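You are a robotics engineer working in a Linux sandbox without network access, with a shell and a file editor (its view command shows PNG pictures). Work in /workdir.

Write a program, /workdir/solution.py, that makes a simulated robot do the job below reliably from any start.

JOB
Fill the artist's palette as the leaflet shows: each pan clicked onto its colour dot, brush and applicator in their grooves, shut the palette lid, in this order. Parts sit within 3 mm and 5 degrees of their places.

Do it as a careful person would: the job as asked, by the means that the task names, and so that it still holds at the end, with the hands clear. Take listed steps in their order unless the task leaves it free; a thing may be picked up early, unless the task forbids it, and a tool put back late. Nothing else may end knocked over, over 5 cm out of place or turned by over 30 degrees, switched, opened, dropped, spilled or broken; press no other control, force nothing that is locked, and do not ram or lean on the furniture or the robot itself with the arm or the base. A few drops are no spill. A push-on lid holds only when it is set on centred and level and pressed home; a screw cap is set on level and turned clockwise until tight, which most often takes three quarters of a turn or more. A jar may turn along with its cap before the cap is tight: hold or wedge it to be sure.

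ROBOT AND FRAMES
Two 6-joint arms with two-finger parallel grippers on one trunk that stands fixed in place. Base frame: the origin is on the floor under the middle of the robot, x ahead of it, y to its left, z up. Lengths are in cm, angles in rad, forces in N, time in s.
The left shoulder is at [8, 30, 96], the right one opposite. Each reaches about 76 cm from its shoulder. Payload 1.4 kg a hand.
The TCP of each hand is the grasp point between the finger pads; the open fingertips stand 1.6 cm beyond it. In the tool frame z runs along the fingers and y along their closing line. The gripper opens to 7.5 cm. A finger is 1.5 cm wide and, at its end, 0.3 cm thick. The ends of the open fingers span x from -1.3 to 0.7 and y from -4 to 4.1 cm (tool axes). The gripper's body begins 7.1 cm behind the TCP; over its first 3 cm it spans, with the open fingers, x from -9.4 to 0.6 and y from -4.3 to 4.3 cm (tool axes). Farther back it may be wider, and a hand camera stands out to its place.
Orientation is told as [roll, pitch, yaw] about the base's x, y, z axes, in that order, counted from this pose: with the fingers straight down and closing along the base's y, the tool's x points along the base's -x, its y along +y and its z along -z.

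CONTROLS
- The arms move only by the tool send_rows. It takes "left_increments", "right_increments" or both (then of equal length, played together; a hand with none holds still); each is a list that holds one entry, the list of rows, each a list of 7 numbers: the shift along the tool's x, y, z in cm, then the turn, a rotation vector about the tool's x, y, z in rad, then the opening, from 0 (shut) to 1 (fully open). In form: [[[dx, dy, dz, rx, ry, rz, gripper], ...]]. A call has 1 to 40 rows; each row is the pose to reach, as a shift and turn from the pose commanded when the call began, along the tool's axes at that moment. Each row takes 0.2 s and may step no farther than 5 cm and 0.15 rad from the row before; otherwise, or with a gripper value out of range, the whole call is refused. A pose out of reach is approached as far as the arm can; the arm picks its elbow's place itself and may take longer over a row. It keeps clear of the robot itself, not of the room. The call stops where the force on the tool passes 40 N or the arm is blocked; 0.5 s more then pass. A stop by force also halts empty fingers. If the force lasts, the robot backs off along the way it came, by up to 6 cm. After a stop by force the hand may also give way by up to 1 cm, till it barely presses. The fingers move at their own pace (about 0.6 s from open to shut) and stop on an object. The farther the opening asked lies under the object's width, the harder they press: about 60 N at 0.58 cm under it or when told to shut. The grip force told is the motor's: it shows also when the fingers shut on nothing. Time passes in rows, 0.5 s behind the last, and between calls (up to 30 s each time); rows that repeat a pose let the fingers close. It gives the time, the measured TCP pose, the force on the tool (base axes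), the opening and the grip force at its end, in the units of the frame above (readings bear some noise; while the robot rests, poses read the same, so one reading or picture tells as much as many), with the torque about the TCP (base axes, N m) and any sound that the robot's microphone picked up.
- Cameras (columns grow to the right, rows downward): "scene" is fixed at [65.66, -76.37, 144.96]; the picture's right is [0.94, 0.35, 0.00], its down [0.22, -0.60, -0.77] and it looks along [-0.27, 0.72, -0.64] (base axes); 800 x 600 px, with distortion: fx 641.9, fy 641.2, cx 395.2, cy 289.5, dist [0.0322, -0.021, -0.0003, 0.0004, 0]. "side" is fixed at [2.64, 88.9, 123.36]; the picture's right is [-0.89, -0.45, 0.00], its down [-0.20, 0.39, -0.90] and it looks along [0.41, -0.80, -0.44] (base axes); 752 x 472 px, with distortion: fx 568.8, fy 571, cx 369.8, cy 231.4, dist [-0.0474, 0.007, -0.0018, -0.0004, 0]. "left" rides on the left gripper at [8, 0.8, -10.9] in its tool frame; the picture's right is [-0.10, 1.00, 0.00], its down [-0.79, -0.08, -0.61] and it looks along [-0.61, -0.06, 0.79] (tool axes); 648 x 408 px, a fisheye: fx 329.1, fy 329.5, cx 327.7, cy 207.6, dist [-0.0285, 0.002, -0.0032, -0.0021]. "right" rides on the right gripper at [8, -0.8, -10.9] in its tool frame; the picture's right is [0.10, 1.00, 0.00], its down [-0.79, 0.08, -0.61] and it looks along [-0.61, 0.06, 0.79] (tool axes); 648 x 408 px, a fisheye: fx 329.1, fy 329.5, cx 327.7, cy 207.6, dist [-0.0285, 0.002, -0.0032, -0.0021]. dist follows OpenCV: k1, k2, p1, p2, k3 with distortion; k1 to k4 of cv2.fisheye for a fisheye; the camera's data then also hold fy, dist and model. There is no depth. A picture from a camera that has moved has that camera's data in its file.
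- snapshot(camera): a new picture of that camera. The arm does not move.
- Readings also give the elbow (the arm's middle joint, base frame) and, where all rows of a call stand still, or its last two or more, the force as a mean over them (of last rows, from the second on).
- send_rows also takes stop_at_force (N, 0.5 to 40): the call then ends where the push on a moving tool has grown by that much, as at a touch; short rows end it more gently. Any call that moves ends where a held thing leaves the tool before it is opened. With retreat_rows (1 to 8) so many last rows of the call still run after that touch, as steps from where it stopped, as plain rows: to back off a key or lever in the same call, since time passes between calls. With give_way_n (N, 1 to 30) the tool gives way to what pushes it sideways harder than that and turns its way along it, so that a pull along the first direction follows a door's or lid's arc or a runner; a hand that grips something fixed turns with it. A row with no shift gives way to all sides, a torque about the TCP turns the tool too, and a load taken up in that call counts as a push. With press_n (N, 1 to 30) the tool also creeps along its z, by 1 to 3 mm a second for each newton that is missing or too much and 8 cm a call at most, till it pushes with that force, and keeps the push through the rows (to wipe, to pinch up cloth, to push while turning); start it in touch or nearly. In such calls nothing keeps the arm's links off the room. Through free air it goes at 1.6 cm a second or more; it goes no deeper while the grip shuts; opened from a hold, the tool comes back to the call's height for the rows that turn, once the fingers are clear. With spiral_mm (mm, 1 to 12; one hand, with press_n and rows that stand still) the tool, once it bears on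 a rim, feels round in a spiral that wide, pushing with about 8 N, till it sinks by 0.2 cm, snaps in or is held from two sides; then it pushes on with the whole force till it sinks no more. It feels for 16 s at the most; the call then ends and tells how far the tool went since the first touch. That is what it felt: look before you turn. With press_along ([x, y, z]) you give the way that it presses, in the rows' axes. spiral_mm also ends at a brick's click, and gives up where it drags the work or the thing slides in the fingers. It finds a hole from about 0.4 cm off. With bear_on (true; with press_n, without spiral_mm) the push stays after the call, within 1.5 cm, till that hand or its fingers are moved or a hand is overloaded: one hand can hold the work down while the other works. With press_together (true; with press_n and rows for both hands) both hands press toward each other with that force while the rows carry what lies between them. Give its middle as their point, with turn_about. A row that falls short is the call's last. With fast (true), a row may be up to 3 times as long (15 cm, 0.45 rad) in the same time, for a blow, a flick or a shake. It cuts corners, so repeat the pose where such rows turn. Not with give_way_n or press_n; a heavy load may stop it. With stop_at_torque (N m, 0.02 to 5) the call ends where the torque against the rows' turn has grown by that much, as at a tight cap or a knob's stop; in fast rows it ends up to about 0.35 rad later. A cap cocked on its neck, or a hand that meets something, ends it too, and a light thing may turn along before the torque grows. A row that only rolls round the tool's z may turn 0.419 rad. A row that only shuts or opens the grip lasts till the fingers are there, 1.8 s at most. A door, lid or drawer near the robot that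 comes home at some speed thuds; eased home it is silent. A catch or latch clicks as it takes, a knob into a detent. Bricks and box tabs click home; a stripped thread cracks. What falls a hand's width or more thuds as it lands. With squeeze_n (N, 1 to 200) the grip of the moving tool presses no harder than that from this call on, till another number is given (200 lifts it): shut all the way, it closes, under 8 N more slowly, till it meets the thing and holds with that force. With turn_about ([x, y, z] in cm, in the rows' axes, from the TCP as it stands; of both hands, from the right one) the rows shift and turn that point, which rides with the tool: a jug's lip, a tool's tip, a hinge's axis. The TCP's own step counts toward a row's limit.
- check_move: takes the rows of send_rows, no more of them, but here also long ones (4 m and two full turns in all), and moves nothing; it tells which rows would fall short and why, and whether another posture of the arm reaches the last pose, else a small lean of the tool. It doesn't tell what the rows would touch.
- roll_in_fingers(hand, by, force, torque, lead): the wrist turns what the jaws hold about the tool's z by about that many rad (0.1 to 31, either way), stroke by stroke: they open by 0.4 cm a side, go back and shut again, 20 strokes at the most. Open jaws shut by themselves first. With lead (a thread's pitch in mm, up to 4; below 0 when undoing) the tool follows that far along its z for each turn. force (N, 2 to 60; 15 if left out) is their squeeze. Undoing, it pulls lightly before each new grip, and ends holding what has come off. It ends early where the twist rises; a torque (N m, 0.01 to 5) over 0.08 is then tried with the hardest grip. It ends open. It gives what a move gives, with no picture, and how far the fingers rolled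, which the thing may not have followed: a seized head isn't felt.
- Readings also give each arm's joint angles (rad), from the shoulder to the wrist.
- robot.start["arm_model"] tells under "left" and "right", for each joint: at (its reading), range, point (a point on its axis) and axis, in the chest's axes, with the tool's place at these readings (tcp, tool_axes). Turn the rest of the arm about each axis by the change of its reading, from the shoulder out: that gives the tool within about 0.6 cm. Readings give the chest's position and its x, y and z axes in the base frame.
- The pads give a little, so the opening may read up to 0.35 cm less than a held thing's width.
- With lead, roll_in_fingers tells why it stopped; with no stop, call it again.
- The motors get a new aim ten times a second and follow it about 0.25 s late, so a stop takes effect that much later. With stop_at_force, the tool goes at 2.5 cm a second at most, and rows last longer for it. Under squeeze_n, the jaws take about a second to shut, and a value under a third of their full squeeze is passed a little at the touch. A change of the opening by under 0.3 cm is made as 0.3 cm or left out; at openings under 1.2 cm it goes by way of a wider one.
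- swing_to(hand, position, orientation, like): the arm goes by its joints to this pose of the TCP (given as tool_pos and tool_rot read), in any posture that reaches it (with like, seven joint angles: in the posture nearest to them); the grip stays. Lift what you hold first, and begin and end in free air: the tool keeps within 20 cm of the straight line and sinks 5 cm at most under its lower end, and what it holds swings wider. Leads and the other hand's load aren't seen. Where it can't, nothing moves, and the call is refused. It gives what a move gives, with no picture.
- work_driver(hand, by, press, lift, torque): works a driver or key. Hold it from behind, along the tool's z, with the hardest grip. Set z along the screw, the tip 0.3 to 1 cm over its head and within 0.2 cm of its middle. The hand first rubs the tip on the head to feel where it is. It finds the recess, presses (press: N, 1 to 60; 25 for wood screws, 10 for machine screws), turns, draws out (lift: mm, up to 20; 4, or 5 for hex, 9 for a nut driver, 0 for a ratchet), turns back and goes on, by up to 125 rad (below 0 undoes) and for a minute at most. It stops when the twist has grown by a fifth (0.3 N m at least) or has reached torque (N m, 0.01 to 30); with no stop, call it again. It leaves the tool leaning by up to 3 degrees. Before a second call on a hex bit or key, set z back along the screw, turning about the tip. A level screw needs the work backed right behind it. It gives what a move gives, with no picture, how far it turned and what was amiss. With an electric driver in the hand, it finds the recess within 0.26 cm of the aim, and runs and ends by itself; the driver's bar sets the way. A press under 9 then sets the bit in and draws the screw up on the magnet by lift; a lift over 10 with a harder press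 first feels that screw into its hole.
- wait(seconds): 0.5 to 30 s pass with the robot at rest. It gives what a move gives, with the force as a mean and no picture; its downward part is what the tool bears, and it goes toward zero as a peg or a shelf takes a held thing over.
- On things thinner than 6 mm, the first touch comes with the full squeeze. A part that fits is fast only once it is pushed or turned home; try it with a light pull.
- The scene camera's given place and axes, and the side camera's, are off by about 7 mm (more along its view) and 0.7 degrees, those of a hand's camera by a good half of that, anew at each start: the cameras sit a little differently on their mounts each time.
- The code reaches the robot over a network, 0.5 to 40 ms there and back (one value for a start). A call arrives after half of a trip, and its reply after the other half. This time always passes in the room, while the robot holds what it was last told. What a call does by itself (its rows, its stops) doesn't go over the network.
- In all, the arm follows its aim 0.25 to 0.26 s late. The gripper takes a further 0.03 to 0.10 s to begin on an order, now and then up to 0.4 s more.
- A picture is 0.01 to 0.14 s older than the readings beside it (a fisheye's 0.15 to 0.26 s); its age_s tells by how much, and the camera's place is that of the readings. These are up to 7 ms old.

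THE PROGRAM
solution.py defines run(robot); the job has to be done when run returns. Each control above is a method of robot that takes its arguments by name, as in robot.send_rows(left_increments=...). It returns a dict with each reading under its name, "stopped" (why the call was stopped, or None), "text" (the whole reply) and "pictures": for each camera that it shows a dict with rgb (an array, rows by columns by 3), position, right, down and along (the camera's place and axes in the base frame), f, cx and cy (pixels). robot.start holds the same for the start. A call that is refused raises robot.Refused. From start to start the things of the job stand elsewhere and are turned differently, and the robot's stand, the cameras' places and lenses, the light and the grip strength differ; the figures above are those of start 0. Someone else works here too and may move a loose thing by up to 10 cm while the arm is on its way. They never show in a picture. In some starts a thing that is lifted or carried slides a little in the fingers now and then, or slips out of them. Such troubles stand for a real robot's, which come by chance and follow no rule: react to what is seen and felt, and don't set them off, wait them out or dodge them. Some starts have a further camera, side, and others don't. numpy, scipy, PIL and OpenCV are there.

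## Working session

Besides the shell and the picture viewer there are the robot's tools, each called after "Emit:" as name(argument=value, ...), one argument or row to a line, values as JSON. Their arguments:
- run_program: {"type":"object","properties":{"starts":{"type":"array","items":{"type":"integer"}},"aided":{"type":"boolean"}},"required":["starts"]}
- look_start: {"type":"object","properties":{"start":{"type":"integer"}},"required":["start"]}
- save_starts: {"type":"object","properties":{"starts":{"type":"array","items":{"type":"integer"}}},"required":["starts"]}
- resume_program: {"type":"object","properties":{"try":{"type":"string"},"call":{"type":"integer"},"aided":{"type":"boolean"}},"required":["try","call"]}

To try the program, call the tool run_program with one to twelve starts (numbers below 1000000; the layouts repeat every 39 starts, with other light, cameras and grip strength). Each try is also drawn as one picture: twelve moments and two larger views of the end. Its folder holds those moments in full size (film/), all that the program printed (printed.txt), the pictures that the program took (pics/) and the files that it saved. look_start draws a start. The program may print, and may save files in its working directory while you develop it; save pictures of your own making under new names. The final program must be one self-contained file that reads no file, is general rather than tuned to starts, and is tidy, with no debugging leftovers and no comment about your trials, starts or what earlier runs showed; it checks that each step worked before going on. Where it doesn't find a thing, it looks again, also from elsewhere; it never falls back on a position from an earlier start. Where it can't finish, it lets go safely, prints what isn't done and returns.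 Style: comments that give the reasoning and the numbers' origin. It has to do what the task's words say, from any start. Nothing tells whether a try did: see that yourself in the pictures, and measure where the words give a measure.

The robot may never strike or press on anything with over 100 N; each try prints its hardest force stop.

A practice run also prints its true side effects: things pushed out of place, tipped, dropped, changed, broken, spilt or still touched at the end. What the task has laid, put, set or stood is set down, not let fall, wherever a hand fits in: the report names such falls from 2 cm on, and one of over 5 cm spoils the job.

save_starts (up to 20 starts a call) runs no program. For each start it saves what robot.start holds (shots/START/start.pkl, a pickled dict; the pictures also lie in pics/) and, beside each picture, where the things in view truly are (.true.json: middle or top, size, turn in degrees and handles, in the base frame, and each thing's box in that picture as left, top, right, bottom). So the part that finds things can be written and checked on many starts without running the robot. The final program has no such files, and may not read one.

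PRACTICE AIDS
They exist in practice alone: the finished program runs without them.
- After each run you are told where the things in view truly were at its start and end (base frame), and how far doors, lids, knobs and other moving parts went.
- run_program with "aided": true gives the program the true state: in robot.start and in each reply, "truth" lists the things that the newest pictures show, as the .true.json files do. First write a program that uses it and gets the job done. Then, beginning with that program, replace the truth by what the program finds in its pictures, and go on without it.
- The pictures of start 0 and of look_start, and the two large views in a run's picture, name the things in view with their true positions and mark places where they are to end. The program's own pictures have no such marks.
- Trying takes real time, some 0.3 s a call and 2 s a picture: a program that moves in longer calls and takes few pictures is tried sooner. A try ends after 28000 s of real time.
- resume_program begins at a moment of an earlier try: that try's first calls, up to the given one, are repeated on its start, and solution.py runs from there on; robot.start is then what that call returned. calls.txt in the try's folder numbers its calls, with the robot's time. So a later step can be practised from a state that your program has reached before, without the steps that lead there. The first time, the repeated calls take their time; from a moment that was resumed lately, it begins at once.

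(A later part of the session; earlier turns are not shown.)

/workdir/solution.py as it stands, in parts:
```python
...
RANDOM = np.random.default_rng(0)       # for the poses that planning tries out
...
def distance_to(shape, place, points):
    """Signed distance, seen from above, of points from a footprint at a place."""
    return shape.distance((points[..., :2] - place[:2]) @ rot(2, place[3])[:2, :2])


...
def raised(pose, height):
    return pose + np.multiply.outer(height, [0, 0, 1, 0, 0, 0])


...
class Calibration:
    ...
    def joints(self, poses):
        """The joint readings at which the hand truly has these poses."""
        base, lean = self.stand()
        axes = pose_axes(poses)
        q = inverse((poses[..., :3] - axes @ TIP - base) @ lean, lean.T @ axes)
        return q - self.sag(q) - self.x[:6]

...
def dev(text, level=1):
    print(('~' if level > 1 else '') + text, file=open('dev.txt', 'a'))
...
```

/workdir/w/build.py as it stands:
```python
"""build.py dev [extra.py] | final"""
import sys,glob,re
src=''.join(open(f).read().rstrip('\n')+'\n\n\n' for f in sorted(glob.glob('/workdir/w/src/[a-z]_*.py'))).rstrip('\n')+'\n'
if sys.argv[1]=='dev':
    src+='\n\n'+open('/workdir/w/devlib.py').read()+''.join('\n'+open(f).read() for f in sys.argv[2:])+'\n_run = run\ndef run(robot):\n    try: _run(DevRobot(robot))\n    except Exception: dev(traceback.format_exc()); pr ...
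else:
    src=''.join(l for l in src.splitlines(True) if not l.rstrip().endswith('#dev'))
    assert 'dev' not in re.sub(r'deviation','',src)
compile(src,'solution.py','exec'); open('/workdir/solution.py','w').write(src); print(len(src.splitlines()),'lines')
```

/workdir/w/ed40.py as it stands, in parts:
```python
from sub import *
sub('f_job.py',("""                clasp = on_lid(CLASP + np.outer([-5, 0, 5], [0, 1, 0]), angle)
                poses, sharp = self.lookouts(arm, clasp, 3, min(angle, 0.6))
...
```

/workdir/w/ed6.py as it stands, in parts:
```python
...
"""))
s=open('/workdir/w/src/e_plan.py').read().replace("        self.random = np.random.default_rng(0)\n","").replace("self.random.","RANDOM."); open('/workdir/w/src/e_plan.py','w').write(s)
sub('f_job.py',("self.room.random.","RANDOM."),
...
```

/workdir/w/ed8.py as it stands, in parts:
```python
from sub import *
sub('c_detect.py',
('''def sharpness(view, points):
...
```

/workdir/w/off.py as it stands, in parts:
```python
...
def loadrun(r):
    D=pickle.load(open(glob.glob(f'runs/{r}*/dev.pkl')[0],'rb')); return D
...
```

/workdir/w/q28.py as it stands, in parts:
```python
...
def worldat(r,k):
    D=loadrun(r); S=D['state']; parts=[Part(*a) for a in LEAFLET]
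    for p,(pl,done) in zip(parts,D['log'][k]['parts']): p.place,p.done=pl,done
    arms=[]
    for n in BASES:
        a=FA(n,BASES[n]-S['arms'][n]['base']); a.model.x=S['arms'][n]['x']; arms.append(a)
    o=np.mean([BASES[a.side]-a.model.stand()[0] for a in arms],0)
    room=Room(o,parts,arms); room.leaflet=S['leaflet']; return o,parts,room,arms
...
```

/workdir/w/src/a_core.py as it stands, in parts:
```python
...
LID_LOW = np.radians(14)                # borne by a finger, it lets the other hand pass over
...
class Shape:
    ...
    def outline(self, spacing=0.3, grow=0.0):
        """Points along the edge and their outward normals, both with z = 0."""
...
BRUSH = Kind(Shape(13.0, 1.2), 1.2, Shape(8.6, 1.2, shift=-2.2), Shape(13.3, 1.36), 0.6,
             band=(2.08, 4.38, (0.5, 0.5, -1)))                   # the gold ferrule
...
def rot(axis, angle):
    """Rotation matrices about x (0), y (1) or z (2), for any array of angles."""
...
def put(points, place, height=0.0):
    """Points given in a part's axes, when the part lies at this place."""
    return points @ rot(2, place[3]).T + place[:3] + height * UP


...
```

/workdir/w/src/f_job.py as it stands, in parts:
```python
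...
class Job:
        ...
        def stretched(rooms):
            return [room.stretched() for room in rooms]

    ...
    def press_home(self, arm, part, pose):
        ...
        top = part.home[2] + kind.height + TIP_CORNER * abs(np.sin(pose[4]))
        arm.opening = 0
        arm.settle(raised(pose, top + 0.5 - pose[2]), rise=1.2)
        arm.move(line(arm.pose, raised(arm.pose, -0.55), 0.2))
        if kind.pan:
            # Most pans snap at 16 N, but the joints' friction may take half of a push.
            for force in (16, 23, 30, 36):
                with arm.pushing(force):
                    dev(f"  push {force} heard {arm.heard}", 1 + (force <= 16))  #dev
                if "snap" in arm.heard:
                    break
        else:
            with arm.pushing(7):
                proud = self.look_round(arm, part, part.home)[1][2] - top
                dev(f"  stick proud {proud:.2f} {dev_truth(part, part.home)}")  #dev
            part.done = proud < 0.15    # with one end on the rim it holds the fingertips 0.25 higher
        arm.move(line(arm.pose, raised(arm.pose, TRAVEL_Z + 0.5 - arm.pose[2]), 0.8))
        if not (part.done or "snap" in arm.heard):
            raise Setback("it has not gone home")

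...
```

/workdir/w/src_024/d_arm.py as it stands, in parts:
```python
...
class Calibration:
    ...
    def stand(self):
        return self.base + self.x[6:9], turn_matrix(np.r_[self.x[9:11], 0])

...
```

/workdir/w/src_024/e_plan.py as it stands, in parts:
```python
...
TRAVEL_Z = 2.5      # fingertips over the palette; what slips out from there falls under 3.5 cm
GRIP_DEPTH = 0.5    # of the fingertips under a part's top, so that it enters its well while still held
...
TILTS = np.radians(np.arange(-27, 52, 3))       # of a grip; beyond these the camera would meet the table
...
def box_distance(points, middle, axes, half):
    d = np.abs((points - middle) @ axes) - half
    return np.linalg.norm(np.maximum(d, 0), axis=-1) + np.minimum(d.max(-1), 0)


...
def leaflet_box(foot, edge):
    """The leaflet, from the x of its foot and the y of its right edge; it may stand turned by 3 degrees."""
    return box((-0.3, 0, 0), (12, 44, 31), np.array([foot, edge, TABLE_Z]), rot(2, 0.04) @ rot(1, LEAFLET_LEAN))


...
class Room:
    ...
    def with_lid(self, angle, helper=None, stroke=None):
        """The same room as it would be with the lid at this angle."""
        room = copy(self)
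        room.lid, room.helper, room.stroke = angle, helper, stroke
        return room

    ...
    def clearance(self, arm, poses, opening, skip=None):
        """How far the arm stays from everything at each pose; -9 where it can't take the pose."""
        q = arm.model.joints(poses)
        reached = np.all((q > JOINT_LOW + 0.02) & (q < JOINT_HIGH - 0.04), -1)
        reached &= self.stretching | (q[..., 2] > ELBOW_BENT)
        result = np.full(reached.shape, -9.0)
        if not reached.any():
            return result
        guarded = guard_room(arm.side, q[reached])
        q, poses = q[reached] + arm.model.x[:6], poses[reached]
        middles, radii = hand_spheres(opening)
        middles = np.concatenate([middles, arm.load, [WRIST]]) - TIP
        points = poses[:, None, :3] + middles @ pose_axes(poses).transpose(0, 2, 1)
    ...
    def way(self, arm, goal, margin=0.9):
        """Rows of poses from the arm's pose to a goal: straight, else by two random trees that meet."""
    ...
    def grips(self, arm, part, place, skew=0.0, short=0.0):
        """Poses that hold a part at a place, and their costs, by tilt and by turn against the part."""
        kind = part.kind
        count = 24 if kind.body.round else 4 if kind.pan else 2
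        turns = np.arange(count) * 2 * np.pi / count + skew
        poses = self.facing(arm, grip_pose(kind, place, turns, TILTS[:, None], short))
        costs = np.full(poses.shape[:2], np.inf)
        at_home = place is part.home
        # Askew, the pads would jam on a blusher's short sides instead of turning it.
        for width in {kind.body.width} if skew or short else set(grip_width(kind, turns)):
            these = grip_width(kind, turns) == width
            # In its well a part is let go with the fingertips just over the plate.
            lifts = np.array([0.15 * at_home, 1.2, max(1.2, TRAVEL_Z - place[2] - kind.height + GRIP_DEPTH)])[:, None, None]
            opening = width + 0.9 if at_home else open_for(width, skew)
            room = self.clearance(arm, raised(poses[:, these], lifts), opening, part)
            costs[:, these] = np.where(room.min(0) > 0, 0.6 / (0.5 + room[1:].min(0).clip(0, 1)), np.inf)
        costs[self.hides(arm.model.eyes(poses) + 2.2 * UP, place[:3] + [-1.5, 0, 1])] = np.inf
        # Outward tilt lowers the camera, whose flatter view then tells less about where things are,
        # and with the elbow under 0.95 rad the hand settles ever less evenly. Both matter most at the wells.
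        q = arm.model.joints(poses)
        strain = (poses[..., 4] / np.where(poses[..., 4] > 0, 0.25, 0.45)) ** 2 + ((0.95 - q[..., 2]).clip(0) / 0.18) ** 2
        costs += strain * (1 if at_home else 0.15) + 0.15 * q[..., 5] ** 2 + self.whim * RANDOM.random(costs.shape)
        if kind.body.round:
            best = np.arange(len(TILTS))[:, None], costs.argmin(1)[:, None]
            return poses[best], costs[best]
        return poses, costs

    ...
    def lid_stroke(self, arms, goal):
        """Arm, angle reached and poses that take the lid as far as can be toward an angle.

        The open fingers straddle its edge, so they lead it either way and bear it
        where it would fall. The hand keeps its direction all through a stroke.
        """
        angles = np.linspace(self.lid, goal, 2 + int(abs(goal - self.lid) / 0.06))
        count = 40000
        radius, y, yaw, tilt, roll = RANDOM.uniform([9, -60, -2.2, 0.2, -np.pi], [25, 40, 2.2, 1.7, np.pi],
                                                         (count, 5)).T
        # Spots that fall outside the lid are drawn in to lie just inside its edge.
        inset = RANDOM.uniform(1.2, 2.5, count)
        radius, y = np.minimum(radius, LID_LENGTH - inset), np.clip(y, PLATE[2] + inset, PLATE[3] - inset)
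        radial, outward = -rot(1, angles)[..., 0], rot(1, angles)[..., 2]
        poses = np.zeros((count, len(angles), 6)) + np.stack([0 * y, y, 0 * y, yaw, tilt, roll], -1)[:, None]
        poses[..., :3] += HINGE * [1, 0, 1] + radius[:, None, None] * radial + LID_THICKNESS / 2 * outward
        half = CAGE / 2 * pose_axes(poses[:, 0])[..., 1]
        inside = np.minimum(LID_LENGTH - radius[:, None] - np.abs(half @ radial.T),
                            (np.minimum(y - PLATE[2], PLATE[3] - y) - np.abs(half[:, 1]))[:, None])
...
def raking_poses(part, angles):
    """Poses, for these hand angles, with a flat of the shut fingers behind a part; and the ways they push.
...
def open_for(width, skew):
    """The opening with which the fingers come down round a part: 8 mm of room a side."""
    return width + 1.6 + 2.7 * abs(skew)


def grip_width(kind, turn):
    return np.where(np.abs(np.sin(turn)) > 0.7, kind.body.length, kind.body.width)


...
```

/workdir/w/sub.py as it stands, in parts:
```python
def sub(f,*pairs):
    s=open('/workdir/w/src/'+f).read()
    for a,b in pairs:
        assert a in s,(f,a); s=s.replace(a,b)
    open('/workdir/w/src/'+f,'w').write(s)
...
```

```bash
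cd /workdir; grep -n -i "yellow\|rake\|part off\|^lid\|clasp " runs/029_start182/dev.txt | cut -c1-200 | head -70; ls runs/029_start182 runs/029_start182/pics | head -30; ls shots | head -50
```

```text
75:~parts: cream pan [-20.7  -0.9]; beige pan [ -2.7 -29.6]; orange pan [-13.5  14.5]; brown pan [ -4.  -39.5]; pink pan [ 16.9 -50.3]; red pan [-15.9  21.5]; purple pan [ 21.  -22.6]; black pan [-4.2
303:lid 130 to 82: right [ 17.71 -19.98  11.65   1.19   1.52   0.41]
305:  clasp 85.0 score 0.41
307:lid 84 to 14: left [ 6.37  0.79 15.26 -0.81  0.93 -2.29]
308:purple pan: right rakes [ 24.53 -22.42  -0.66   0.62   1.13  -1.11] by [-3.88  0.96] lid 14
313:~parts: purple pan [ 21.  -22.6]; black pan [-4.2 11.9]; yellow pan [ 19.3 -14.3]; green pan [ 0.3 20.2]; teal pan [ 14.6 -32.9]; blue pan [ 0.3 28.1]; pink blusher [-17.  -20.6]; orange blusher [
317:  raked, tip off [ 0.5  -0.05  0.12]
322:~parts: purple pan [ 14.3 -21.7]; black pan [-4.2 11.9]; yellow pan [ 19.4 -14.2]; green pan [ 0.3 20.2]; teal pan [ 14.7 -32.8]; blue pan [ 0.3 28.1]; pink blusher [-17.  -20.6]; orange blusher [
324:  part off [-3.78  0.19 -0.    0.  ]
333:  clasp 76.0 score 0.50
335:lid 76 to 130: right [  4.18 -19.96  15.3    1.22   1.61   0.16]
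337:  clasp 131.2 score 0.46
402:lid 130 to 82: left [17.85  0.64 11.82 -1.16  1.63 -0.22]
404:  clasp 86.0 score 0.48
406:lid 87 to 14: left [ 7.09  0.63 15.2  -1.23  0.97 -2.31]
407:yellow pan: right rakes [ 19.44 -11.25  -0.66   0.63   1.03  -1.02] by [ 1.61 -4.73] lid 14
408:search: missing [('yellow pan', False)] unseen 65
412:~parts: yellow pan [ 19.4 -14.4]; green pan [ 0.2 20.2]; teal pan [ 14.7 -32.8]; blue pan [ 0.3 28.1]; pink blusher [-17.  -20.7]; orange blusher [  4.6 -44.3]; brown blusher [ 10.5 -54.5]; brush 
416:  raked, tip off [-0.26  0.48 -0.26]
417:search: missing [('yellow pan', False)] unseen 63
421:~parts: yellow pan [ 21.  -17.5]; green pan [ 0.2 20.2]; teal pan [ 14.7 -32.8]; blue pan [ 0.3 28.1]; pink blusher [-17.  -20.7]; orange blusher [  4.6 -44.3]; brown blusher [ 10.5 -54.5]; brush 
423:  part off [ 0.35  0.66 -0.    0.  ]
424:search: missing [('yellow pan', False)] unseen 62
428:~parts: yellow pan [ 21.  -17.4]; green pan [ 0.2 20.2]; teal pan [ 14.7 -32.8]; blue pan [ 0.3 28.1]; pink blusher [-17.  -20.7]; orange blusher [  4.6 -44.3]; brown blusher [ 10.5 -54.5]; brush 
430:SETBACK yellow pan: it lies out of reach 
431:search: missing [('yellow pan', False)] unseen 62
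435:~parts: yellow pan [ 21.2 -17.5]; green pan [ 0.2 20.2]; teal pan [ 14.7 -32.9]; blue pan [ 0.3 28.1]; pink blusher [-17.  -20.7]; orange blusher [  4.7 -44.4]; brown blusher [ 10.5 -54.5]; brush 
437:SETBACK yellow pan: it lies out of reach 
438:search: missing [('yellow pan', False)] unseen 62
442:~parts: yellow pan [ 20.9 -17.6]; green pan [ 0.2 20.2]; teal pan [ 14.4 -32.9]; blue pan [ 0.3 28.1]; pink blusher [-17.  -20.7]; orange blusher [  4.7 -44.4]; brown blusher [ 10.5 -54.5]; brush 
444:SETBACK yellow pan: it lies out of reach 
445:yellow pan: right rakes [ 21.61 -14.63  -0.69   0.41   1.09  -1.18] by [ 0.87 -3.9 ] lid 14
446:search: missing [('yellow pan', False)] unseen 62
450:~parts: yellow pan [ 21.1 -17.5]; green pan [ 0.2 20.2]; teal pan [ 14.6 -32.9]; blue pan [ 0.3 28.1]; pink blusher [-17.  -20.7]; orange blusher [  4.7 -44.4]; brown blusher [ 10.5 -54.5]; brush 
457:  raked, tip off [-0.39  0.45 -0.36]
458:search: missing [('yellow pan', False)] unseen 61
462:~parts: yellow pan [ 22.5 -19.8]; green pan [ 0.2 20.2]; teal pan [ 14.6 -32.9]; blue pan [ 0.3 28.1]; pink blusher [-17.  -20.7]; orange blusher [  4.7 -44.4]; brown blusher [ 10.5 -54.5]; brush 
463:parts off: yellow pan [vs truth [0.48 0.17 0.05] tilt 0]
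464:  part off [ 0.73  0.63  0.   -0.  ]
465:search: missing [('yellow pan', False)] unseen 60
469:~parts: yellow pan [ 22.1 -20. ]; green pan [ 0.2 20.2]; teal pan [ 14.6 -32.9]; blue pan [ 0.3 28.1]; pink blusher [-17.  -20.7]; orange blusher [  4.7 -44.4]; brown blusher [ 10.5 -54.5]; brush 
471:SETBACK yellow pan: it lies out of reach 
472:search: missing [('yellow pan', False)] unseen 65
476:~parts: yellow pan [ 22.2 -19.9]; green pan [ 0.2 20.2]; teal pan [ 14.6 -32.9]; blue pan [ 0.3 28.1]; pink blusher [-17.  -20.7]; orange blusher [  4.6 -44.3]; brown blusher [ 10.5 -54.5]; brush 
478:SETBACK yellow pan: it lies out of reach 
479:search: missing [('yellow pan', False)] unseen 65
483:~parts: yellow pan [ 22.3 -20. ]; green pan [ 0.2 20.2]; teal pan [ 14.7 -32.9]; blue pan [ 0.3 28.1]; pink blusher [-17.  -20.7]; orange blusher [  4.7 -44.3]; brown blusher [ 10.5 -54.5]; brush 
485:SETBACK yellow pan: it lies out of reach 
487:  clasp 85.0 score 0.40
489:lid 84 to 130: right [  6.29 -19.87  15.49   1.13   1.62   0.53]
491:  clasp 131.5 score 0.42
711:search: missing [('yellow pan', False)] unseen 60
715:~parts: yellow pan [ 22.  -20.1]; brush [-9.  35.5]; applicator [6.4 7.6]
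717:SETBACK yellow pan: it lies out of reach 
718:lid 130 to 82: right [ 17.58 -20.45  11.5    1.12   1.62   0.44]
720:  clasp 83.2 score 0.40
722:lid 85 to 14: left [ 6.38  0.29 15.49 -0.97  1.05 -2.3 ]
723:yellow pan: right rakes [ 22.62 -17.09  -0.69   0.4    1.09  -1.19] by [ 1.3  -5.86] lid 14
724:search: missing [('yellow pan', False)] unseen 66
728:~parts: yellow pan [ 22. -20.]; brush [-9.  35.5]; applicator [6.4 7.6]
731:  raked, tip off [-0.33  0.37 -0.29]
732:search: missing [('yellow pan', False)] unseen 54
736:~parts: yellow pan [ 23.9 -24.3]; brush [-9.  35.5]; applicator [6.4 7.6]
738:  part off [0.82 0.56 0.   0.  ]
739:search: missing [('yellow pan', False)] unseen 57
743:~parts: yellow pan [ 23.8 -24.4]; brush [-9.  35.5]; applicator [6.4 7.6]
745:SETBACK yellow pan: it lies out of reach 
746:search: missing [('yellow pan', False)] unseen 57
750:~parts: yellow pan [ 23.9 -24.3]; brush [-9.  35.5]; applicator [6.4 7.6]
752:SETBACK yellow pan: it lies out of reach 
runs/029_start182:
calls.txt
dev.pkl
dev.txt
film
film.png
pics
printed.txt
solution.py

runs/029_start182/pics:
000_left.json
000_left.png
000_right.json
000_right.png
000_scene.json
000_scene.png
000_side.json
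000_side.png
008_left.json
008_left.png
012_left.json
012_left.png
016_left.json
016_left.png
020_left.json
020_left.png
026_left.json
026_left.png
030_left.json
0
1
10
11
12
13
14
15
16
17
18
19
2
20
21
22
23
24
25
26
27
28
29
3
30
31
32
33
34
35
36
37
38
39
4
5
6
7
8
9
```

Emit:
look_start(
  start=182,
)

```text
clock: 0.0
left_tool_pos: [30.63, 30.0, 103.26]
left_tool_rot: [0.003, -0.002, -0.007]
left_contact_force: [-0.5, -0.6, -0.3]
left_torque: [0.02, -0.01, -0.02]
left_opening: 7.49
left_finger_force: 0.1
left_joint angles: [0.003, 0.086, 0.0, 1.527, 1.527, 1.574, -0.003]
left_elbow: [10.22, 29.99, 122.29]
right_tool_pos: [26.09, -46.09, 103.15]
right_tool_rot: [-0.009, -0.002, -0.002]
right_contact_force: [0.5, 0.3, -0.8]
right_torque: [-0.01, 0.01, 0.0]
right_opening: 7.49
right_finger_force: 0.0
right_joint angles: [-0.578, 0.091, 0.0, 1.524, 1.52, 1.578, -0.576]
right_elbow: [9.7, -32.4, 122.3]
chest position: [0.0, -0.0, 96.02]
chest axes: [[1.0, 0.0, 0.0], [0.0, 1.0, 0.0], [0.0, 0.0, 1.0]]
pictures: runs/030_start182/pics/000_scene.png, runs/030_start182/pics/000_right.png, runs/030_start182/pics/000_left.png, runs/030_start182/pics/000_side.png
```

View /workdir/runs/030_start182/pics/000_scene.png

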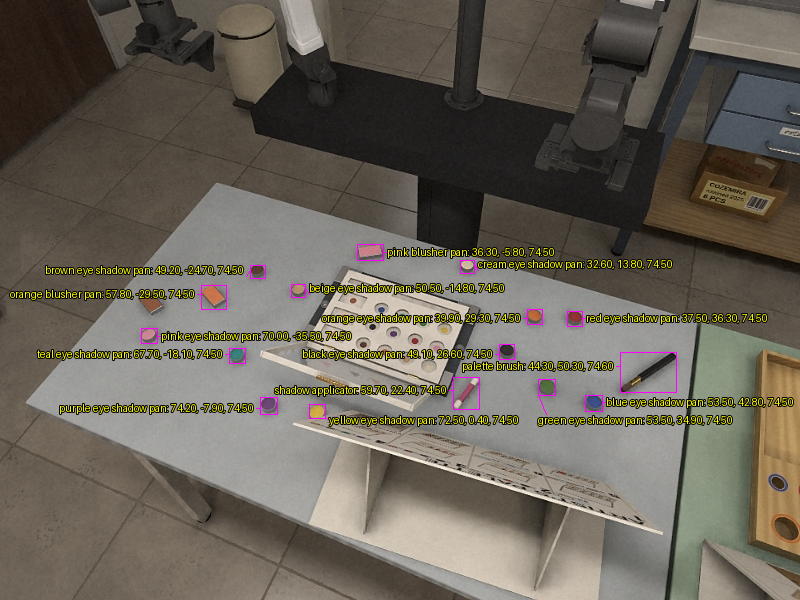

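View /workdir/runs/029_start182/pics/000_side.png

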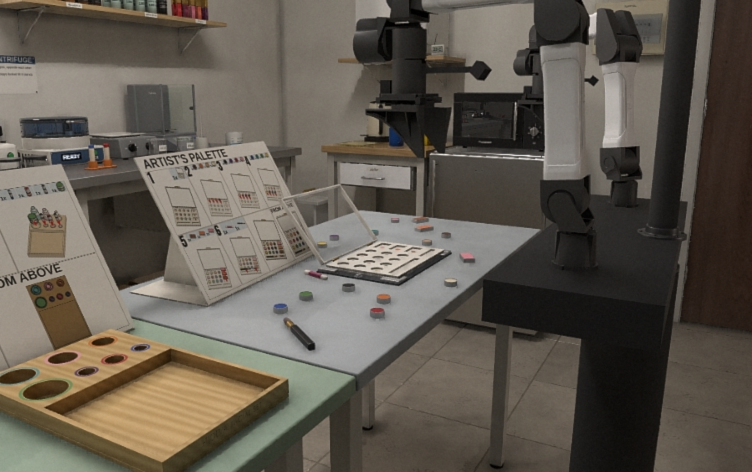

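```bash
cd /workdir; grep -n "^origin\|^leaflet\|^model" runs/029_start182/dev.txt | cut -c1-250; sed -n 75p runs/029_start182/dev.txt; cat w/q26.py; cat w/q28.py
```

```text
2:origin [51.9  15.15 75.4 ]
33:model left off [ 0.07  0.56 -0.2   0.03  0.95  2.93] base [ 0.13 -0.08 -0.09] lean [-0.01 -1.34] mount [-0.33 -0.21  0.15] [-0.07 -0.08 -0.05] sag [0.04 0.11 0.47 1.32]
65:model right off [-0.59 -0.15  0.04  1.71 -1.48 -0.51] base [ 0.66 -0.16 -0.34] lean [ 0.08 -0.61] mount [-0.34  0.23  0.25] [ 0.29 -0.21 -0.11] sag [0.04 0.01 0.64 1.29]
67:leaflet [ 0.7  16.1  -8.69]
~parts: cream pan [-20.7  -0.9]; beige pan [ -2.7 -29.6]; orange pan [-13.5  14.5]; brown pan [ -4.  -39.5]; pink pan [ 16.9 -50.3]; red pan [-15.9  21.5]; purple pan [ 21.  -22.6]; black pan [-4.2 11.9]; yellow pan [ 19.3 -14.4]; green pan [ 0.3 20.2]; teal pan [ 14.6 -32.9]; blue pan [ 0.3 28.1]; pink blusher [-17.  -20.6]; orange blusher [  4.6 -44.3]; brown blusher [ 10.5 -54.5]; brush [-9.  35.5]; applicator [6.4 7.6]
from off import *
import p8
def realworld(r):
    D=loadrun(r); S=D['state']; parts=[Part(*a) for a in LEAFLET]
    for p,(pl,done) in zip(parts,S['parts']): p.place,p.done=pl,done
    arms=[]
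    for n in BASES:
        a=FA(n,BASES[n]-S['arms'][n]['base']); a.model.x=S['arms'][n]['x']; arms.append(a)
    o=np.mean([BASES[a.side]-a.model.stand()[0] for a in arms],0)
    room=Room(o,parts,arms); room.leaflet=S['leaflet']; return o,parts,room,arms
p8.world=realworld
print(p8.job(sys.argv[1]))
from off import *
def worldat(r,k):
    D=loadrun(r); S=D['state']; parts=[Part(*a) for a in LEAFLET]
    for p,(pl,done) in zip(parts,D['log'][k]['parts']): p.place,p.done=pl,done
    arms=[]
    for n in BASES:
        a=FA(n,BASES[n]-S['arms'][n]['base']); a.model.x=S['arms'][n]['x']; arms.append(a)
    o=np.mean([BASES[a.side]-a.model.stand()[0] for a in arms],0)
    room=Room(o,parts,arms); room.leaflet=S['leaflet']; return o,parts,room,arms
if __name__=='__main__':
  o,parts,room,arms=worldat('022_start146',101); p=parts[12]; a=arms[1]; parts[11].place=parts[11].home
  print(p.place,parts[13].place,np.linalg.norm((p.place[:3]-a.model.stand()[0])[:2]))
  for lid in (130,100,73,2):
    r=room.with_lid(np.radians(lid)).stretched()
    for skew in (0,.3,-.3):
      for short in (1.3,1.8):
        poses,c=r.grips(a,p,p.place,skew,short); q=a.model.joints(poses); j=q[-1,:,2].argmax()
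        print(lid,skew,short,np.isfinite(c).sum(),np.degrees(q[-1,j,2]).round(),r.clearance(a,raised(poses[-1,j],np.array([0,1.2,3])),4.3,p).round(1),end=' | ')
      print()
```

```bash
cd /workdir/w; cat off.py | head -60; cat p8.py; cat devlib.py | head -80
```

```text
import sys,pickle,time,os,glob; os.chdir("/workdir"); sys.path.insert(0,"/workdir/w")
for f in sorted(glob.glob('w/src/[a-y]_*.py')): exec(compile(open(f).read(),f,'exec'))
from lidm import org; from mont import *
np.set_printoptions(linewidth=200,suppress=True,precision=3)
T=pickle.load(open('w/T.pkl','rb'))
def tname(p): return {'brush':'palette brush','applicator':'shadow applicator'}.get(p.name,p.name.replace(' pan',' eye shadow pan').replace('blusher','blusher pan'))
def dev(*a): pass
dev_reply=dev_picture=dev_model=dev_parts=dev_held=dev_truth=dev
class FA:
    def __init__(s,side,o): s.side=side; s.model=Calibration(side,o); s.model.x[10]=np.radians(-1); s.load=np.zeros((0,3)); s.opening=4.2
def world(st):
    o=org(st); parts=[Part(*a) for a in LEAFLET]
    for p in parts:
        t=T[st].get(tname(p))
        if t: p.place=np.r_[np.array(t['centre'][:2])-o[:2],TABLE_Z,np.radians(t['yaw'])]
    arms=[FA(n,o) for n in BASES]; return o,parts,Room(o,parts,arms),arms
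import re
LEAF={int(a):(float(x),float(y)) if float(s)>.4 else (15.,-2.) for a,s,x,y in re.findall(r'(\d+):\(([\d.]+) x([\d.]+) a\S+ y([-\d.]+)\)',open('w/leaf.txt').read())}
_w=world
def world(st):
    o,parts,room,arms=_w(st); room.leaflet=leaflet_box(*LEAF[st]); return o,parts,room,arms
def loadrun(r):
    D=pickle.load(open(glob.glob(f'runs/{r}*/dev.pkl')[0],'rb')); return D
def runview(D,k):
    L=D['log'][k]; a=Arm.__new__(Arm); a.side=L['side']; a.model=Calibration(a.side,BASES[a.side]-L['base']); a.model.x=L['x']; a.model.tips=1; a.q=L['q']; a.pose=L['pose']; a.cast=D['state']['arms'][a.side]['cast']
    return a,a.view(dict(L['picture'],rgb=cv2.imdecode(L['picture']['rgb'],1)),L['q'],L['gap'])
def show(v,pts=(),k=2,box=None,mask=True):
    im=cv2.resize(v.rgb[...,::-1].clip(0,255).astype(np.uint8),None,fx=k,fy=k,interpolation=cv2.INTER_CUBIC)
    if mask: cv2.drawContours(im,cv2.findContours(cv2.resize(v.hidden,None,fx=k,fy=k),cv2.RETR_LIST,cv2.CHAIN_APPROX_NONE)[0],-1,(255,120,0),1)
    for P,c in zip(pts,((0,0,255),(0,255,0),(255,0,255))):
        for u in (v.project(P)+.5)*k-.5: cv2.circle(im,tuple(np.round(u*8).astype(int)),8,c,-1,cv2.LINE_AA,3)
    if box: im=im[int(box[1]*k):int(box[3]*k),int(box[0]*k):int(box[2]*k)]
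    return im
def runs(*pats): return [os.path.basename(os.path.dirname(f)) for p in pats for f in sorted(glob.glob(f'runs/{p}*/dev.pkl'))]
def truthparts(D,k,r):
    """parts with true places at picture k (brown blusher from the job's own belief)"""
    L=D['log'][k]; parts=[Part(*a) for a in LEAFLET]; st=int(r.split('start')[1])%39; o=org(st)
    for i,p in enumerate(parts):
        t=(L.get('truth') or {}).get(tname(p))
        if t is None and tname(p) in T[st]: t=T[st][tname(p)]; t=(t['centre'],t['yaw'],0)
        if t: p.place=np.r_[np.array(t[0])-o-[0,0,p.kind.height/2],np.radians(t[1])]; p.tilt=t[2]; p.place[2]=TABLE_Z if p.place[2]<-1.2 else p.place[2]
        else:
            later=[l['parts'][i][0] for l in D['log'][k:] if l.get('parts') and l['parts'][i][0] is not None]
            p.place=later[0] if later else D['state']['parts'][i][0]
        p.done=bool(L.get('parts') and L['parts'][i][1])
    return parts
NOTES=[]
def dev_note(**k): NOTES.append(k)
def pics(*pats,hover=None):
    for r in runs(*pats):
        D=loadrun(r)
        if len(D['log'])<20: continue
        nl=[k for k,L in enumerate(D['log']) if L['side']=='right'][0]
        for k,L in enumerate(D['log']):
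            if L.get('load') or (hover is not None and bool(L.get('hover'))!=hover): continue
            if k<2*nl+3: L['x']=D['state']['arms'][L['side']]['x']
            yield r,D,k,L
BB=pickle.load(open('w/BB.pkl','rb')); BB[18]=np.array([11.,-28,TABLE_Z,1.2])
_w2=world
def world(st):
from off import *
from multiprocessing import Pool
def job(st):
    o,parts,room,arms=world(st); J=Job.__new__(Job); J.room=room; J.arms=arms; J.parts=parts; txt=[]; t0=time.time()
    def carry(part,arm,pick,drop,home):
        if home: part.done=True; tl.append(np.degrees(pick[4])); part.place=part.home; return
        skew=0 if part.kind.body.round else wrap(pick[3]-part.place[3],np.pi/2)
        txt.append(f'relay{np.degrees(pick[4]):.0f}'+('' if part.kind.body.round else f'/{np.degrees(skew):.0f}/{np.linalg.norm((pick-part.place.tolist().__add__([0,0]))[:2]):.1f}'))
        part.place=carried(part.place+[0,0,0,skew],pick,drop)
    def slide(part,arm,poses):
        txt.append(f'[{part.name} {part.place[:2].round()} {arm.side[0]} rake {(poses[-1]-poses[0])[:2].round()} {np.degrees(poses[0,3:]).round()}]'); part.place=part.place+np.r_[(poses[-1]-poses[1])[:3],0]
    def arrange(r):
        room.lid,room.helper,room.stroke=r.lid,r.helper,r.stroke; txt.append(f'LID{np.degrees(r.lid):.0f}'+(r.helper.side[0] if r.helper else ''))
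    J.carry,J.rake,J.arrange_lid=carry,slide,arrange; J.search=lambda *a:0; tl=[]
    for p in parts:
        for _ in range(12):
            if p.place is None or p.done: break
            try: J.advance(p)
            except Setback as s: txt.append(f'FAIL {p.name} {p.place[:2].round()}'); break
        else: txt.append(f'LOOP {p.name}')
        p.place=p.home; p.done=True
    return f'{st} {time.time()-t0:.0f}s tilt{max(tl):.0f} '+' '.join(txt)
if __name__=='__main__':
    for t in Pool(2).imap(job,[int(a) for a in sys.argv[1:]] or range(39)): print(t,flush=True)
import pickle, time, traceback
np.set_printoptions(linewidth=200, suppress=True, precision=2)
DEV = dict(log=[], truth={}, n=0, held=[], t0=time.time(), origin=None)
DEVJOB = []
def dev(text, level=1):
    print(('~' if level > 1 else '') + text, file=open('dev.txt', 'a'))
def dev_reply(arm, reply):
    arm.clock = reply['clock']; arm.force = reply[arm.side + '_contact_force']
    if reply.get('heard'): dev(f"HEARD {reply['heard']} t={arm.clock}", 1 + ('snap' in str(reply['heard'])))
    if reply.get('stopped'): dev(f"STOP {reply['stopped'][:90]} F {arm.force}")
def dev_picture(arm, picture):
    DEV['log'].append(dict(side=arm.side, q=arm.q, gap=arm.gap, x=arm.model.x.copy(), base=arm.model.base, pose=arm.pose, t=arm.clock, load=len(arm.load),
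                           parts=[(None if p.place is None else p.place.copy(), p.done) for p in DEVJOB[0].parts] if DEVJOB else None,
                           truth={k: (t['centre'], t.get('yaw'), t.get('tilt')) for k, t in DEV['truth'].items()},
                           picture=dict(picture, rgb=cv2.imencode('.png', picture['rgb'])[1])))
    dev(f"  picture {len(DEV['log']) - 1} t={arm.clock:.0f} real={time.time() - DEV['t0']:.0f}", 2)
class DevRobot:
    def __init__(s, r): s.r = r; s.Refused = r.Refused; s.start = r.start; s.note(r.start)
    def note(s, rep):
        for t in rep.get('truth') or []: DEV['truth'][t['name']] = t
        return rep
    def __getattr__(s, k): return lambda **kw: s.note(getattr(s.r, k)(**kw))
def dev_name(p): return {'brush': 'palette brush', 'applicator': 'shadow applicator'}.get(p.name, p.name.replace(' pan', ' eye shadow pan').replace('blusher', 'blusher pan'))
def dev_truth(part, place):
    t = DEV['truth'].get(dev_name(part))
    if t is None or DEV['origin'] is None: return ''
    e = place[:3] + DEV['origin'] + part.kind.height / 2 * UP - t['centre']
    a = '' if part.kind.body.round else f" a{np.degrees(wrap(place[3] - np.radians(t['yaw']), np.pi)):.1f}"
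    return f"[vs truth {e}{a} tilt {t.get('tilt')}]"
def dev_model(arm):
    m = arm.model; x = m.x
    DEV['origin'] = np.r_[np.round(((BASES[arm.side] - m.base)[:2] - [3.25, 4.75]) / 5) * 5 + [3.25, 4.75], 75.4]
    q, p, a, w = (np.array(v) for v in zip(*m.fixes)); pc, ac = m.camera(q); e = p - pc; r = turn_vector(a @ ac.transpose(0, 2, 1))
    tip = e + np.cross(r, m.tool(q)[0] - pc)
    dev(f"model {arm.side} off {np.degrees(x[:6])} base {m.stand()[0] + DEV['origin'] - BASES[arm.side]} lean {np.degrees(x[9:11])} mount {x[11:14]} {np.degrees(x[14:17])} sag {np.degrees(x[17:] + m.USUAL_SAG)}\n   resid tip {tip.std(0)} rot {np.degrees(r.std(0))} tips {(View(m.tips[0], *m.mount()).project(fingertips(7.5)) - m.tips[1]).ravel()}")
def dev_parts(job):
    dev('parts: ' + '; '.join(f"{p.name} {None if p.place is None else p.place[:2].round(1)}" for p in job.parts if not p.done), 2)
    dev('parts off: ' + '; '.join(f"{p.name} {dev_truth(p, p.place)}" for p in job.parts if not p.done and p.place is not None and dev_name(p) in DEV['truth']
        and np.linalg.norm(p.place[:2] + DEV['origin'][:2] - DEV['truth'][dev_name(p)]['centre'][:2]) > .35))
def dev_held(arm, part, expected, place, seen):
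    DEV['held'].append(dict(k=len(DEV['log']) - 1, name=part.name, expected=expected, place=place, seen=seen, cast=arm.cast, truth=DEV['truth'].get(dev_name(part))))
def dev_state(job):
    return dict(parts=[(p.place, p.done) for p in job.parts], leaflet=job.room and job.room.leaflet, lid=job.room and job.room.lid,
                arms={a.side: dict(cast=a.cast, x=a.model and a.model.x, base=a.model and a.model.base, fixes=a.model and a.model.fixes) for a in job.arms})
def dev_save(job):
    dev(f"END t={max(a.clock for a in job.arms):.0f} real={time.time() - DEV['t0']:.0f} done {sum(p.done for p in job.parts)} pictures {len(DEV['log'])}")
    pickle.dump(dict(DEV, state=dev_state(job)), open('dev.pkl', 'wb'))
_init = Job.__init__
def _newinit(self, robot): _init(self, robot); DEVJOB[:] = [self]
Job.__init__ = _newinit
def dev_true_place(part):
    t = DEV['truth'].get(dev_name(part))
    return None if t is None else np.r_[np.array(t['centre'][:2]) - DEV['origin'][:2], TABLE_Z, np.radians(t['yaw'])]
def dev_note(**k): pass
def dev_shot(arm):
    if DEV.get('shots'): arm.robot.snapshot(camera='scene'); arm.look()
```

```bash
cd /workdir/w; cat > r1.py <<'E'
from q28 import *
D=loadrun('029_start182'); 
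k=[i for i,L in enumerate(D['log']) if L['parts'] and L['parts'][7][1]][0]
o,parts,room,arms=worldat('029_start182',k); p=parts[8]; print(p.place,o)
for a in arms: print(a.side,a.model.stand()[0],np.linalg.norm((p.place[:3]-a.model.stand()[0])[:2]))
rng=np.random.default_rng(0)
starts,ways=raking_poses(p,rng.uniform([-2.1,0,-2.4],[2.1,1.25,2.4],(200000,3)))
def summary(r,a,tag):
    c=r.clearance(a,starts,0); ok=c>0; d=np.degrees(np.arctan2(ways[:,1],ways[:,0]))
    print(tag,a.side,'reach',(c>-9).sum(),'free',ok.sum())
    for lo in range(-180,180,15):
        m=(c>-9)&(d>=lo)&(d<lo+15)
        if m.any(): i=np.flatnonzero(m)[c[m].argmax()]; print('   dir',lo,m.sum(),(m&ok).sum(),'best',c[i].round(2),np.degrees(starts[i,3:]).round())
for a in arms:
    summary(room.with_lid(LID_LOW).stretched(),a,'lid14')
r=room.with_lid(0.).stretched(); r.leaflet=leaflet_box(60,60)
summary(r,arms[0],'lid0 noleaf')
E
python r1.py
```

```text
[ 19.371 -14.234  -1.4     0.   ] [52.856 14.872 75.612]
left [-47.12   15.168  20.514] 72.70167078757557
right [-46.591 -44.911  20.263] 72.7470021026928
lid14 left reach 2461 free 34
   dir -180 2 0 best -2.95 [-40.  69.  65.]
   dir -165 24 0 best -0.88 [-30.  70.  66.]
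   dir -150 34 0 best -1.13 [-24.  70.  65.]
   dir -135 144 0 best -2.12 [-17.  71.  59.]
   dir -120 359 0 best -0.75 [ -2.  56. -63.]
   dir -105 383 0 best -0.61 [ 14.  58. -64.]
   dir -90 217 0 best -0.01 [ 19.  55. -79.]
   dir -75 26 0 best -0.38 [ 23.  61. -75.]
   dir 15 83 0 best -1.79 [-60.  52.  92.]
   dir 30 302 0 best -0.57 [-54.  50.  78.]
   dir 45 354 10 best 0.22 [-45.  60.  65.]
   dir 60 314 21 best 0.22 [-38.  56.  71.]
   dir 75 142 3 best 0.21 [-25.  62.  67.]
   dir 90 56 0 best -2.66 [-34.  61. 115.]
   dir 105 21 0 best -2.49 [-17.  68. -67.]
lid14 right reach 2417 free 292
   dir -120 8 0 best -2.17 [12. 70. 68.]
   dir -105 42 0 best -2.66 [29. 71. 66.]
   dir -90 123 5 best 0.21 [ 27.  62. -64.]
   dir -75 298 23 best 0.22 [ 39.  59. -59.]
   dir -60 365 36 best 0.22 [ 56.  60. -56.]
   dir -45 286 4 best 0.22 [ 54.  50. -78.]
   dir -30 84 0 best -0.49 [ 70.  60. -74.]
   dir 60 25 0 best -0.51 [-24.  67.  69.]
   dir 75 213 56 best 0.22 [-5. 53. 86.]
   dir 90 404 118 best 0.22 [ 6. 45. 92.]
   dir 105 349 49 best 0.22 [ 8. 53. 72.]
   dir 120 150 1 best 0.05 [27. 62. 84.]
   dir 135 38 0 best -1.15 [ 28.  67. -58.]
   dir 150 30 0 best -0.48 [ 30.  67. -65.]
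   dir 165 2 0 best -0.81 [ 39.  69. -66.]
lid0 noleaf left reach 2461 free 254
   dir -180 2 0 best -0.96 [-40.  69.  65.]
   dir -165 24 0 best -0.88 [-30.  70.  66.]
   dir -150 34 0 best -1.13 [-24.  70.  65.]
   dir -135 144 0 best -0.12 [-27.  63. -81.]
   dir -120 359 34 best 0.22 [-21.  61. -81.]
   dir -105 383 89 best 0.22 [ -8.  51. -88.]
   dir -90 217 60 best 0.22 [  9.  56. -83.]
   dir -75 26 0 best -0.28 [ 23.  61. -75.]
   dir 15 83 0 best -0.62 [-71.  65.  72.]
   dir 30 302 12 best 0.22 [-67.  59.  67.]
   dir 45 354 30 best 0.22 [-44.  57.  69.]
   dir 60 314 26 best 0.22 [-38.  56.  71.]
   dir 75 142 3 best 0.21 [-25.  62.  67.]
   dir 90 56 0 best -2.66 [-34.  61. 115.]
   dir 105 21 0 best -2.3 [-17.  68. -63.]
```

```bash
cd /workdir/w; cat > r2.py <<'E'
from q28 import *
D=loadrun('029_start182'); 
k=[i for i,L in enumerate(D['log']) if L['parts'] and L['parts'][7][1]][0]
o,parts,room,arms=worldat('029_start182',k); p=parts[8]; br=parts[15]; print(p.place,br.place)
for lid in (130,100,85,73,14):
  r=room.with_lid(np.radians(lid))
  for a in arms:
    for yaw in np.radians(np.arange(-90,91,10)):
      for side in (-1,1):
        d=rot(2,yaw)[:,0]; way=side*rot(2,yaw)[:,1]
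        start=np.r_[p.place[:3]-(1.3+.6+.8)*way-4.0*d,yaw]
        out=[]; tot=0
        for L in (0,3,6,9):
            pl=start+np.r_[L*way,0]
            poses,c=r.grips(a,br,pl,0,4.0); tot=tot+c[:,0]
            pts=put(BRUSH.body.outline(.8)[0],pl); fr=min(box_distance(pts,*r.leaflet).min(),box_distance(pts,*r.boxes[1]).min())
            if not np.isfinite(tot).any() or fr<.3: break
            out.append(f'L{L}: tilt{np.degrees(TILTS[tot.argmin()]):.0f} n{np.isfinite(tot).sum()} fr{fr:.1f}')
        if len(out)>1: print(lid,a.side,round(np.degrees(yaw)),side,way[:2].round(2),out)
E
python r2.py; (python p8.py > p8_all.txt; grep -c . p8_all.txt; grep "rake\|FAIL\|LOOP" p8_all.txt | cut -c1-400)
```

```text
[ 19.371 -14.234  -1.4     0.   ] [-8.977 35.521 -1.4    5.658]
14 right 30 1 [-0.5   0.87] ['L0: tilt39 n5 fr4.0', 'L3: tilt39 n4 fr2.5']
14 right 40 1 [-0.64  0.77] ['L0: tilt45 n4 fr5.4', 'L3: tilt42 n4 fr3.4']
14 right 50 -1 [ 0.77 -0.64] ['L0: tilt42 n5 fr1.8', 'L3: tilt45 n3 fr3.8', 'L6: tilt48 n2 fr5.8']
14 right 50 1 [-0.77  0.64] ['L0: tilt51 n2 fr5.4', 'L3: tilt48 n2 fr3.4']
39
11 24s tilt18 relay42 relay24 relay15 LID14r [blue pan [16. -6.] l rake [-3. -1.] [  -0.   34. -101.]] relay36 LID130 relay45/17/0.2 relay15/0/0.3 relay-15/-17/0.3
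23 27s tilt6 relay39 relay6 relay33 LID100 [orange blusher [ 22. -22.] r rake [-4.  3.] [48. 64. 67.]] relay48/0/0.2 LID130
26 28s tilt33 relay3 relay39 LID14l [purple pan [ 21. -23.] r rake [-4.  1.] [ 28.  63. -67.]] relay51 LID130 LID14r [yellow pan [ 19. -14.] l rake [1. 3.] [-36.  59.  56.]] FAIL yellow pan [ 20. -12.] LID130 relay36 relay27/-0/0.3 relay18/0/0.3
27 22s tilt6 relay6 relay0 LID14r [purple pan [ 20. -16.] l rake [-3. -1.] [-16.  42.  56.]] relay39 LID130 relay9/-0/0.2 relay24/0/0.3 relay3/-0/0.1
```

```bash
cd /workdir; cp -r w/src w/src_029; cat w/sub.py; python w/build.py final; awk 'length>120{print FILENAME":"FNR": "length": "$0}' solution.py
```

```text
def sub(f,*pairs):
    s=open('/workdir/w/src/'+f).read()
    for a,b in pairs:
        assert a in s,(f,a); s=s.replace(a,b)
    open('/workdir/w/src/'+f,'w').write(s)
def between(f,a,b,new):
    s=open('/workdir/w/src/'+f).read(); i=s.index(a); j=s.index(b,i+1) if b else len(s)
    open('/workdir/w/src/'+f,'w').write(s[:i]+new+s[j:])
solution.py:724: 170:     dev_note(edges=edges, shown=shown, share=share, tone=tone, m=None if tone is None else min(mismatch(tone, p, shade) for p in [part, *look_alikes]), place=place)  #dev
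solution.py:795: 137:         return any(distance_to(other.kind.body, other.place, lower) < 0.2 for other in found if other.kind.pan and other is not sighting)
solution.py:1264: 124:             lifts = np.array([0.15 * at_home, 1.2, max(1.2, TRAVEL_Z - place[2] - kind.height + GRIP_DEPTH)])[:, None, None]
solution.py:1272: 122:         strain = (poses[..., 4] / np.where(poses[..., 4] > 0, 0.25, 0.45)) ** 2 + ((0.95 - q[..., 2]).clip(0) / 0.18) ** 2
solution.py:1630: 121:             best = np.argmax(np.where(room > margin, novelty, 0) + 0.01 * room - 0.3 * np.abs(poses[:, 4]) * (not taken))
solution.py:1638: 151:                 dev(f"  cal {arm.side} {poses[best]} off {fix[0].position - view.position} {np.degrees(turn_vector(fix[0].axes @ view.axes.T))}")  #dev
solution.py:1733: 135:         dev(f"  spot moved {part.place - before} {dev_truth(part, part.place)}", 1 + (np.linalg.norm(part.place - before) < 0.5))  #dev
solution.py:1850: 130:         dev(f"{part.name}: {arm.side} rakes {poses[0]} by {(poses[-1] - poses[0])[:2]} lid {np.degrees(self.room.lid):.0f}")  #dev
solution.py:1873: 163:         dev(f"{part.name}: {arm.side} {pick[:2].round()} tilt {np.degrees(pick[4]):.0f} skew {skew:.2f} to {'home' if home else drop[:2]} t={arm.clock:.0f}")  #dev
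solution.py:1945: 125:         dev(f"  bearing at {expected[2]:.2f} {dev_truth(part, expected)}", 1 + (expected[2] < -0.25)) if bearing else 0  #dev
solution.py:1956: 361:         dev(f"  held at {(place - part.home) * [1, 1, 1, 57.3 * (part.kind.lever > 0)]} share {share:.2f} inhand {np.r_[(place - expected)[:3] @ rot(2, pose[3]), 57.3 * (place - expected)[3]]} model {(pose - arm.actual())[:3]} {dev_truth(part, place)}", 1 + (share > 0.25 and np.linalg.norm(place - expected) < 0.3 and not (bearing and expected[2] == 0)))  #dev
solution.py:1987: 189:         dev(f"  released after {sum(h['name'] == part.name for h in DEV['held'])}: err {place - start} share {share:.2f} {dev_truth(part, place)}", 1 + (error < 0.15 and share > 0.3))  #dev
solution.py:2140: 154:     DEV['log'].append(dict(side=arm.side, q=arm.q, gap=arm.gap, x=arm.model.x.copy(), base=arm.model.base, pose=arm.pose, t=arm.clock, load=len(arm.load),
solution.py:2141: 134:                            parts=[(None if p.place is None else p.place.copy(), p.done) for p in DEVJOB[0].parts] if DEVJOB else None,
solution.py:2151: 174: def dev_name(p): return {'brush': 'palette brush', 'applicator': 'shadow applicator'}.get(p.name, p.name.replace(' pan', ' eye shadow pan').replace('blusher', 'blusher pan'))
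solution.py:2161: 131:     q, p, a, w = (np.array(v) for v in zip(*m.fixes)); pc, ac = m.camera(q); e = p - pc; r = turn_vector(a @ ac.transpose(0, 2, 1))
solution.py:2163: 348:     dev(f"model {arm.side} off {np.degrees(x[:6])} base {m.stand()[0] + DEV['origin'] - BASES[arm.side]} lean {np.degrees(x[9:11])} mount {x[11:14]} {np.degrees(x[14:17])} sag {np.degrees(x[17:] + m.USUAL_SAG)}\n   resid tip {tip.std(0)} rot {np.degrees(r.std(0))} tips {(View(m.tips[0], *m.mount()).project(fingertips(7.5)) - m.tips[1]).ravel()}")
solution.py:2165: 131:     dev('parts: ' + '; '.join(f"{p.name} {None if p.place is None else p.place[:2].round(1)}" for p in job.parts if not p.done), 2)
solution.py:2166: 158:     dev('parts off: ' + '; '.join(f"{p.name} {dev_truth(p, p.place)}" for p in job.parts if not p.done and p.place is not None and dev_name(p) in DEV['truth']
solution.py:2169: 165:     DEV['held'].append(dict(k=len(DEV['log']) - 1, name=part.name, expected=expected, place=place, seen=seen, cast=arm.cast, truth=DEV['truth'].get(dev_name(part))))
solution.py:2171: 131:     return dict(parts=[(p.place, p.done) for p in job.parts], leaflet=job.room and job.room.leaflet, lid=job.room and job.room.lid,
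solution.py:2172: 156:                 arms={a.side: dict(cast=a.cast, x=a.model and a.model.x, base=a.model and a.model.base, fixes=a.model and a.model.fixes) for a in job.arms})
solution.py:2174: 154:     dev(f"END t={max(a.clock for a in job.arms):.0f} real={time.time() - DEV['t0']:.0f} done {sum(p.done for p in job.parts)} pictures {len(DEV['log'])}")Traceback (most recent call last):
  File "/workdir/w/build.py", line 9, in <module>
    compile(src,'solution.py','exec'); open('/workdir/solution.py','w').write(src); print(len(src.splitlines()),'lines')
    ~~~~~~~^^^^^^^^^^^^^^^^^^^^^^^^^^
  File "solution.py", line 1972
    tries += 1
    ^^
IndentationError: expected an indented block after 'with' statement on line 1971
```

```bash
cd /workdir/w; cat > ed1.py <<'E'
from sub import *
sub('f_job.py',('''                    dev(f"  push {force} heard {arm.heard}", 1 + (force <= 16))  #dev
                if "snap" in arm.heard:
                    break
''','''                    dev(f"  push {force} heard {arm.heard}", 1 + (force <= 16))  #dev
                    if "snap" in arm.heard:
                        break
'''),
('''            best = np.argmax(np.where(room > margin, novelty, 0) + 0.01 * room - 0.3 * np.abs(poses[:, 4]) * (not taken))
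''','''            slant = 0 if taken else np.abs(poses[:, 4])         # the very first look is an upright one
            best = np.argmax(np.where(room > margin, novelty, 0) + 0.01 * room - 0.3 * slant)
'''))
sub('c_detect.py',('''        return any(distance_to(other.kind.body, other.place, lower) < 0.2 for other in found if other.kind.pan and other is not sighting)
''','''        return any(distance_to(other.kind.body, other.place, lower) < 0.2
                   for other in found if other.kind.pan and other is not sighting)
'''))
sub('e_plan.py',('''        for width in {kind.body.width} if skew or short else set(grip_width(kind, turns)):
            these = grip_width(kind, turns) == width
            # In its well a part is let go with the fingertips just over the plate.
            lifts = np.array([0.15 * at_home, 1.2, max(1.2, TRAVEL_Z - place[2] - kind.height + GRIP_DEPTH)])[:, None, None]
            opening = width + 0.9 if at_home else open_for(width, skew)
            room = self.clearance(arm, raised(poses[:, these], lifts), opening, part)
''','''        for width in {kind.body.width} if skew or short else set(grip_width(kind, turns)):
            these = grip_width(kind, turns) == width
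            opening = width + 0.9 if at_home else open_for(width, skew)
            room = self.clearance(arm, raised(poses[:, these], lifts[:, None, None]), opening, part)
'''),
('''        at_home = place is part.home
''','''        at_home = place is part.home
        # In its well a part is let go with the fingertips just over the plate.
        lifts = np.array([0.15 * at_home, 1.2, max(1.2, TRAVEL_Z - place[2] - kind.height + GRIP_DEPTH)])
'''),
('''        q = arm.model.joints(poses)
        strain = (poses[..., 4] / np.where(poses[..., 4] > 0, 0.25, 0.45)) ** 2 + ((0.95 - q[..., 2]).clip(0) / 0.18) ** 2
''','''        q, tilt = arm.model.joints(poses), poses[..., 4]
        strain = (tilt / np.where(tilt > 0, 0.25, 0.45)) ** 2 + ((0.95 - q[..., 2]).clip(0) / 0.18) ** 2
'''),
('''        radius, y, yaw, tilt, roll = RANDOM.uniform([9, -60, -2.2, 0.2, -np.pi], [25, 40, 2.2, 1.7, np.pi],
                                                         (count, 5)).T
''','''        radius, y, yaw, tilt, roll = RANDOM.uniform(
            [9, -60, -2.2, 0.2, -np.pi], [25, 40, 2.2, 1.7, np.pi], (count, 5)).T
'''))
E
python ed1.py; cd ..; python w/build.py final; awk 'length>120{print FILENAME":"FNR": "length": "$0}' solution.py; python -m pyflakes solution.py 2>&1 | head; grep -n -i "trial\|start [0-9]\|earlier\|run " solution.py
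```

```text
2093 lines
python3.13: No module named pyflakes
331:    """Points over an area at a height: rows run along x, columns along y."""
373:        def misses(trial):
374:            seen_from, moved_points = predict(trial)
```

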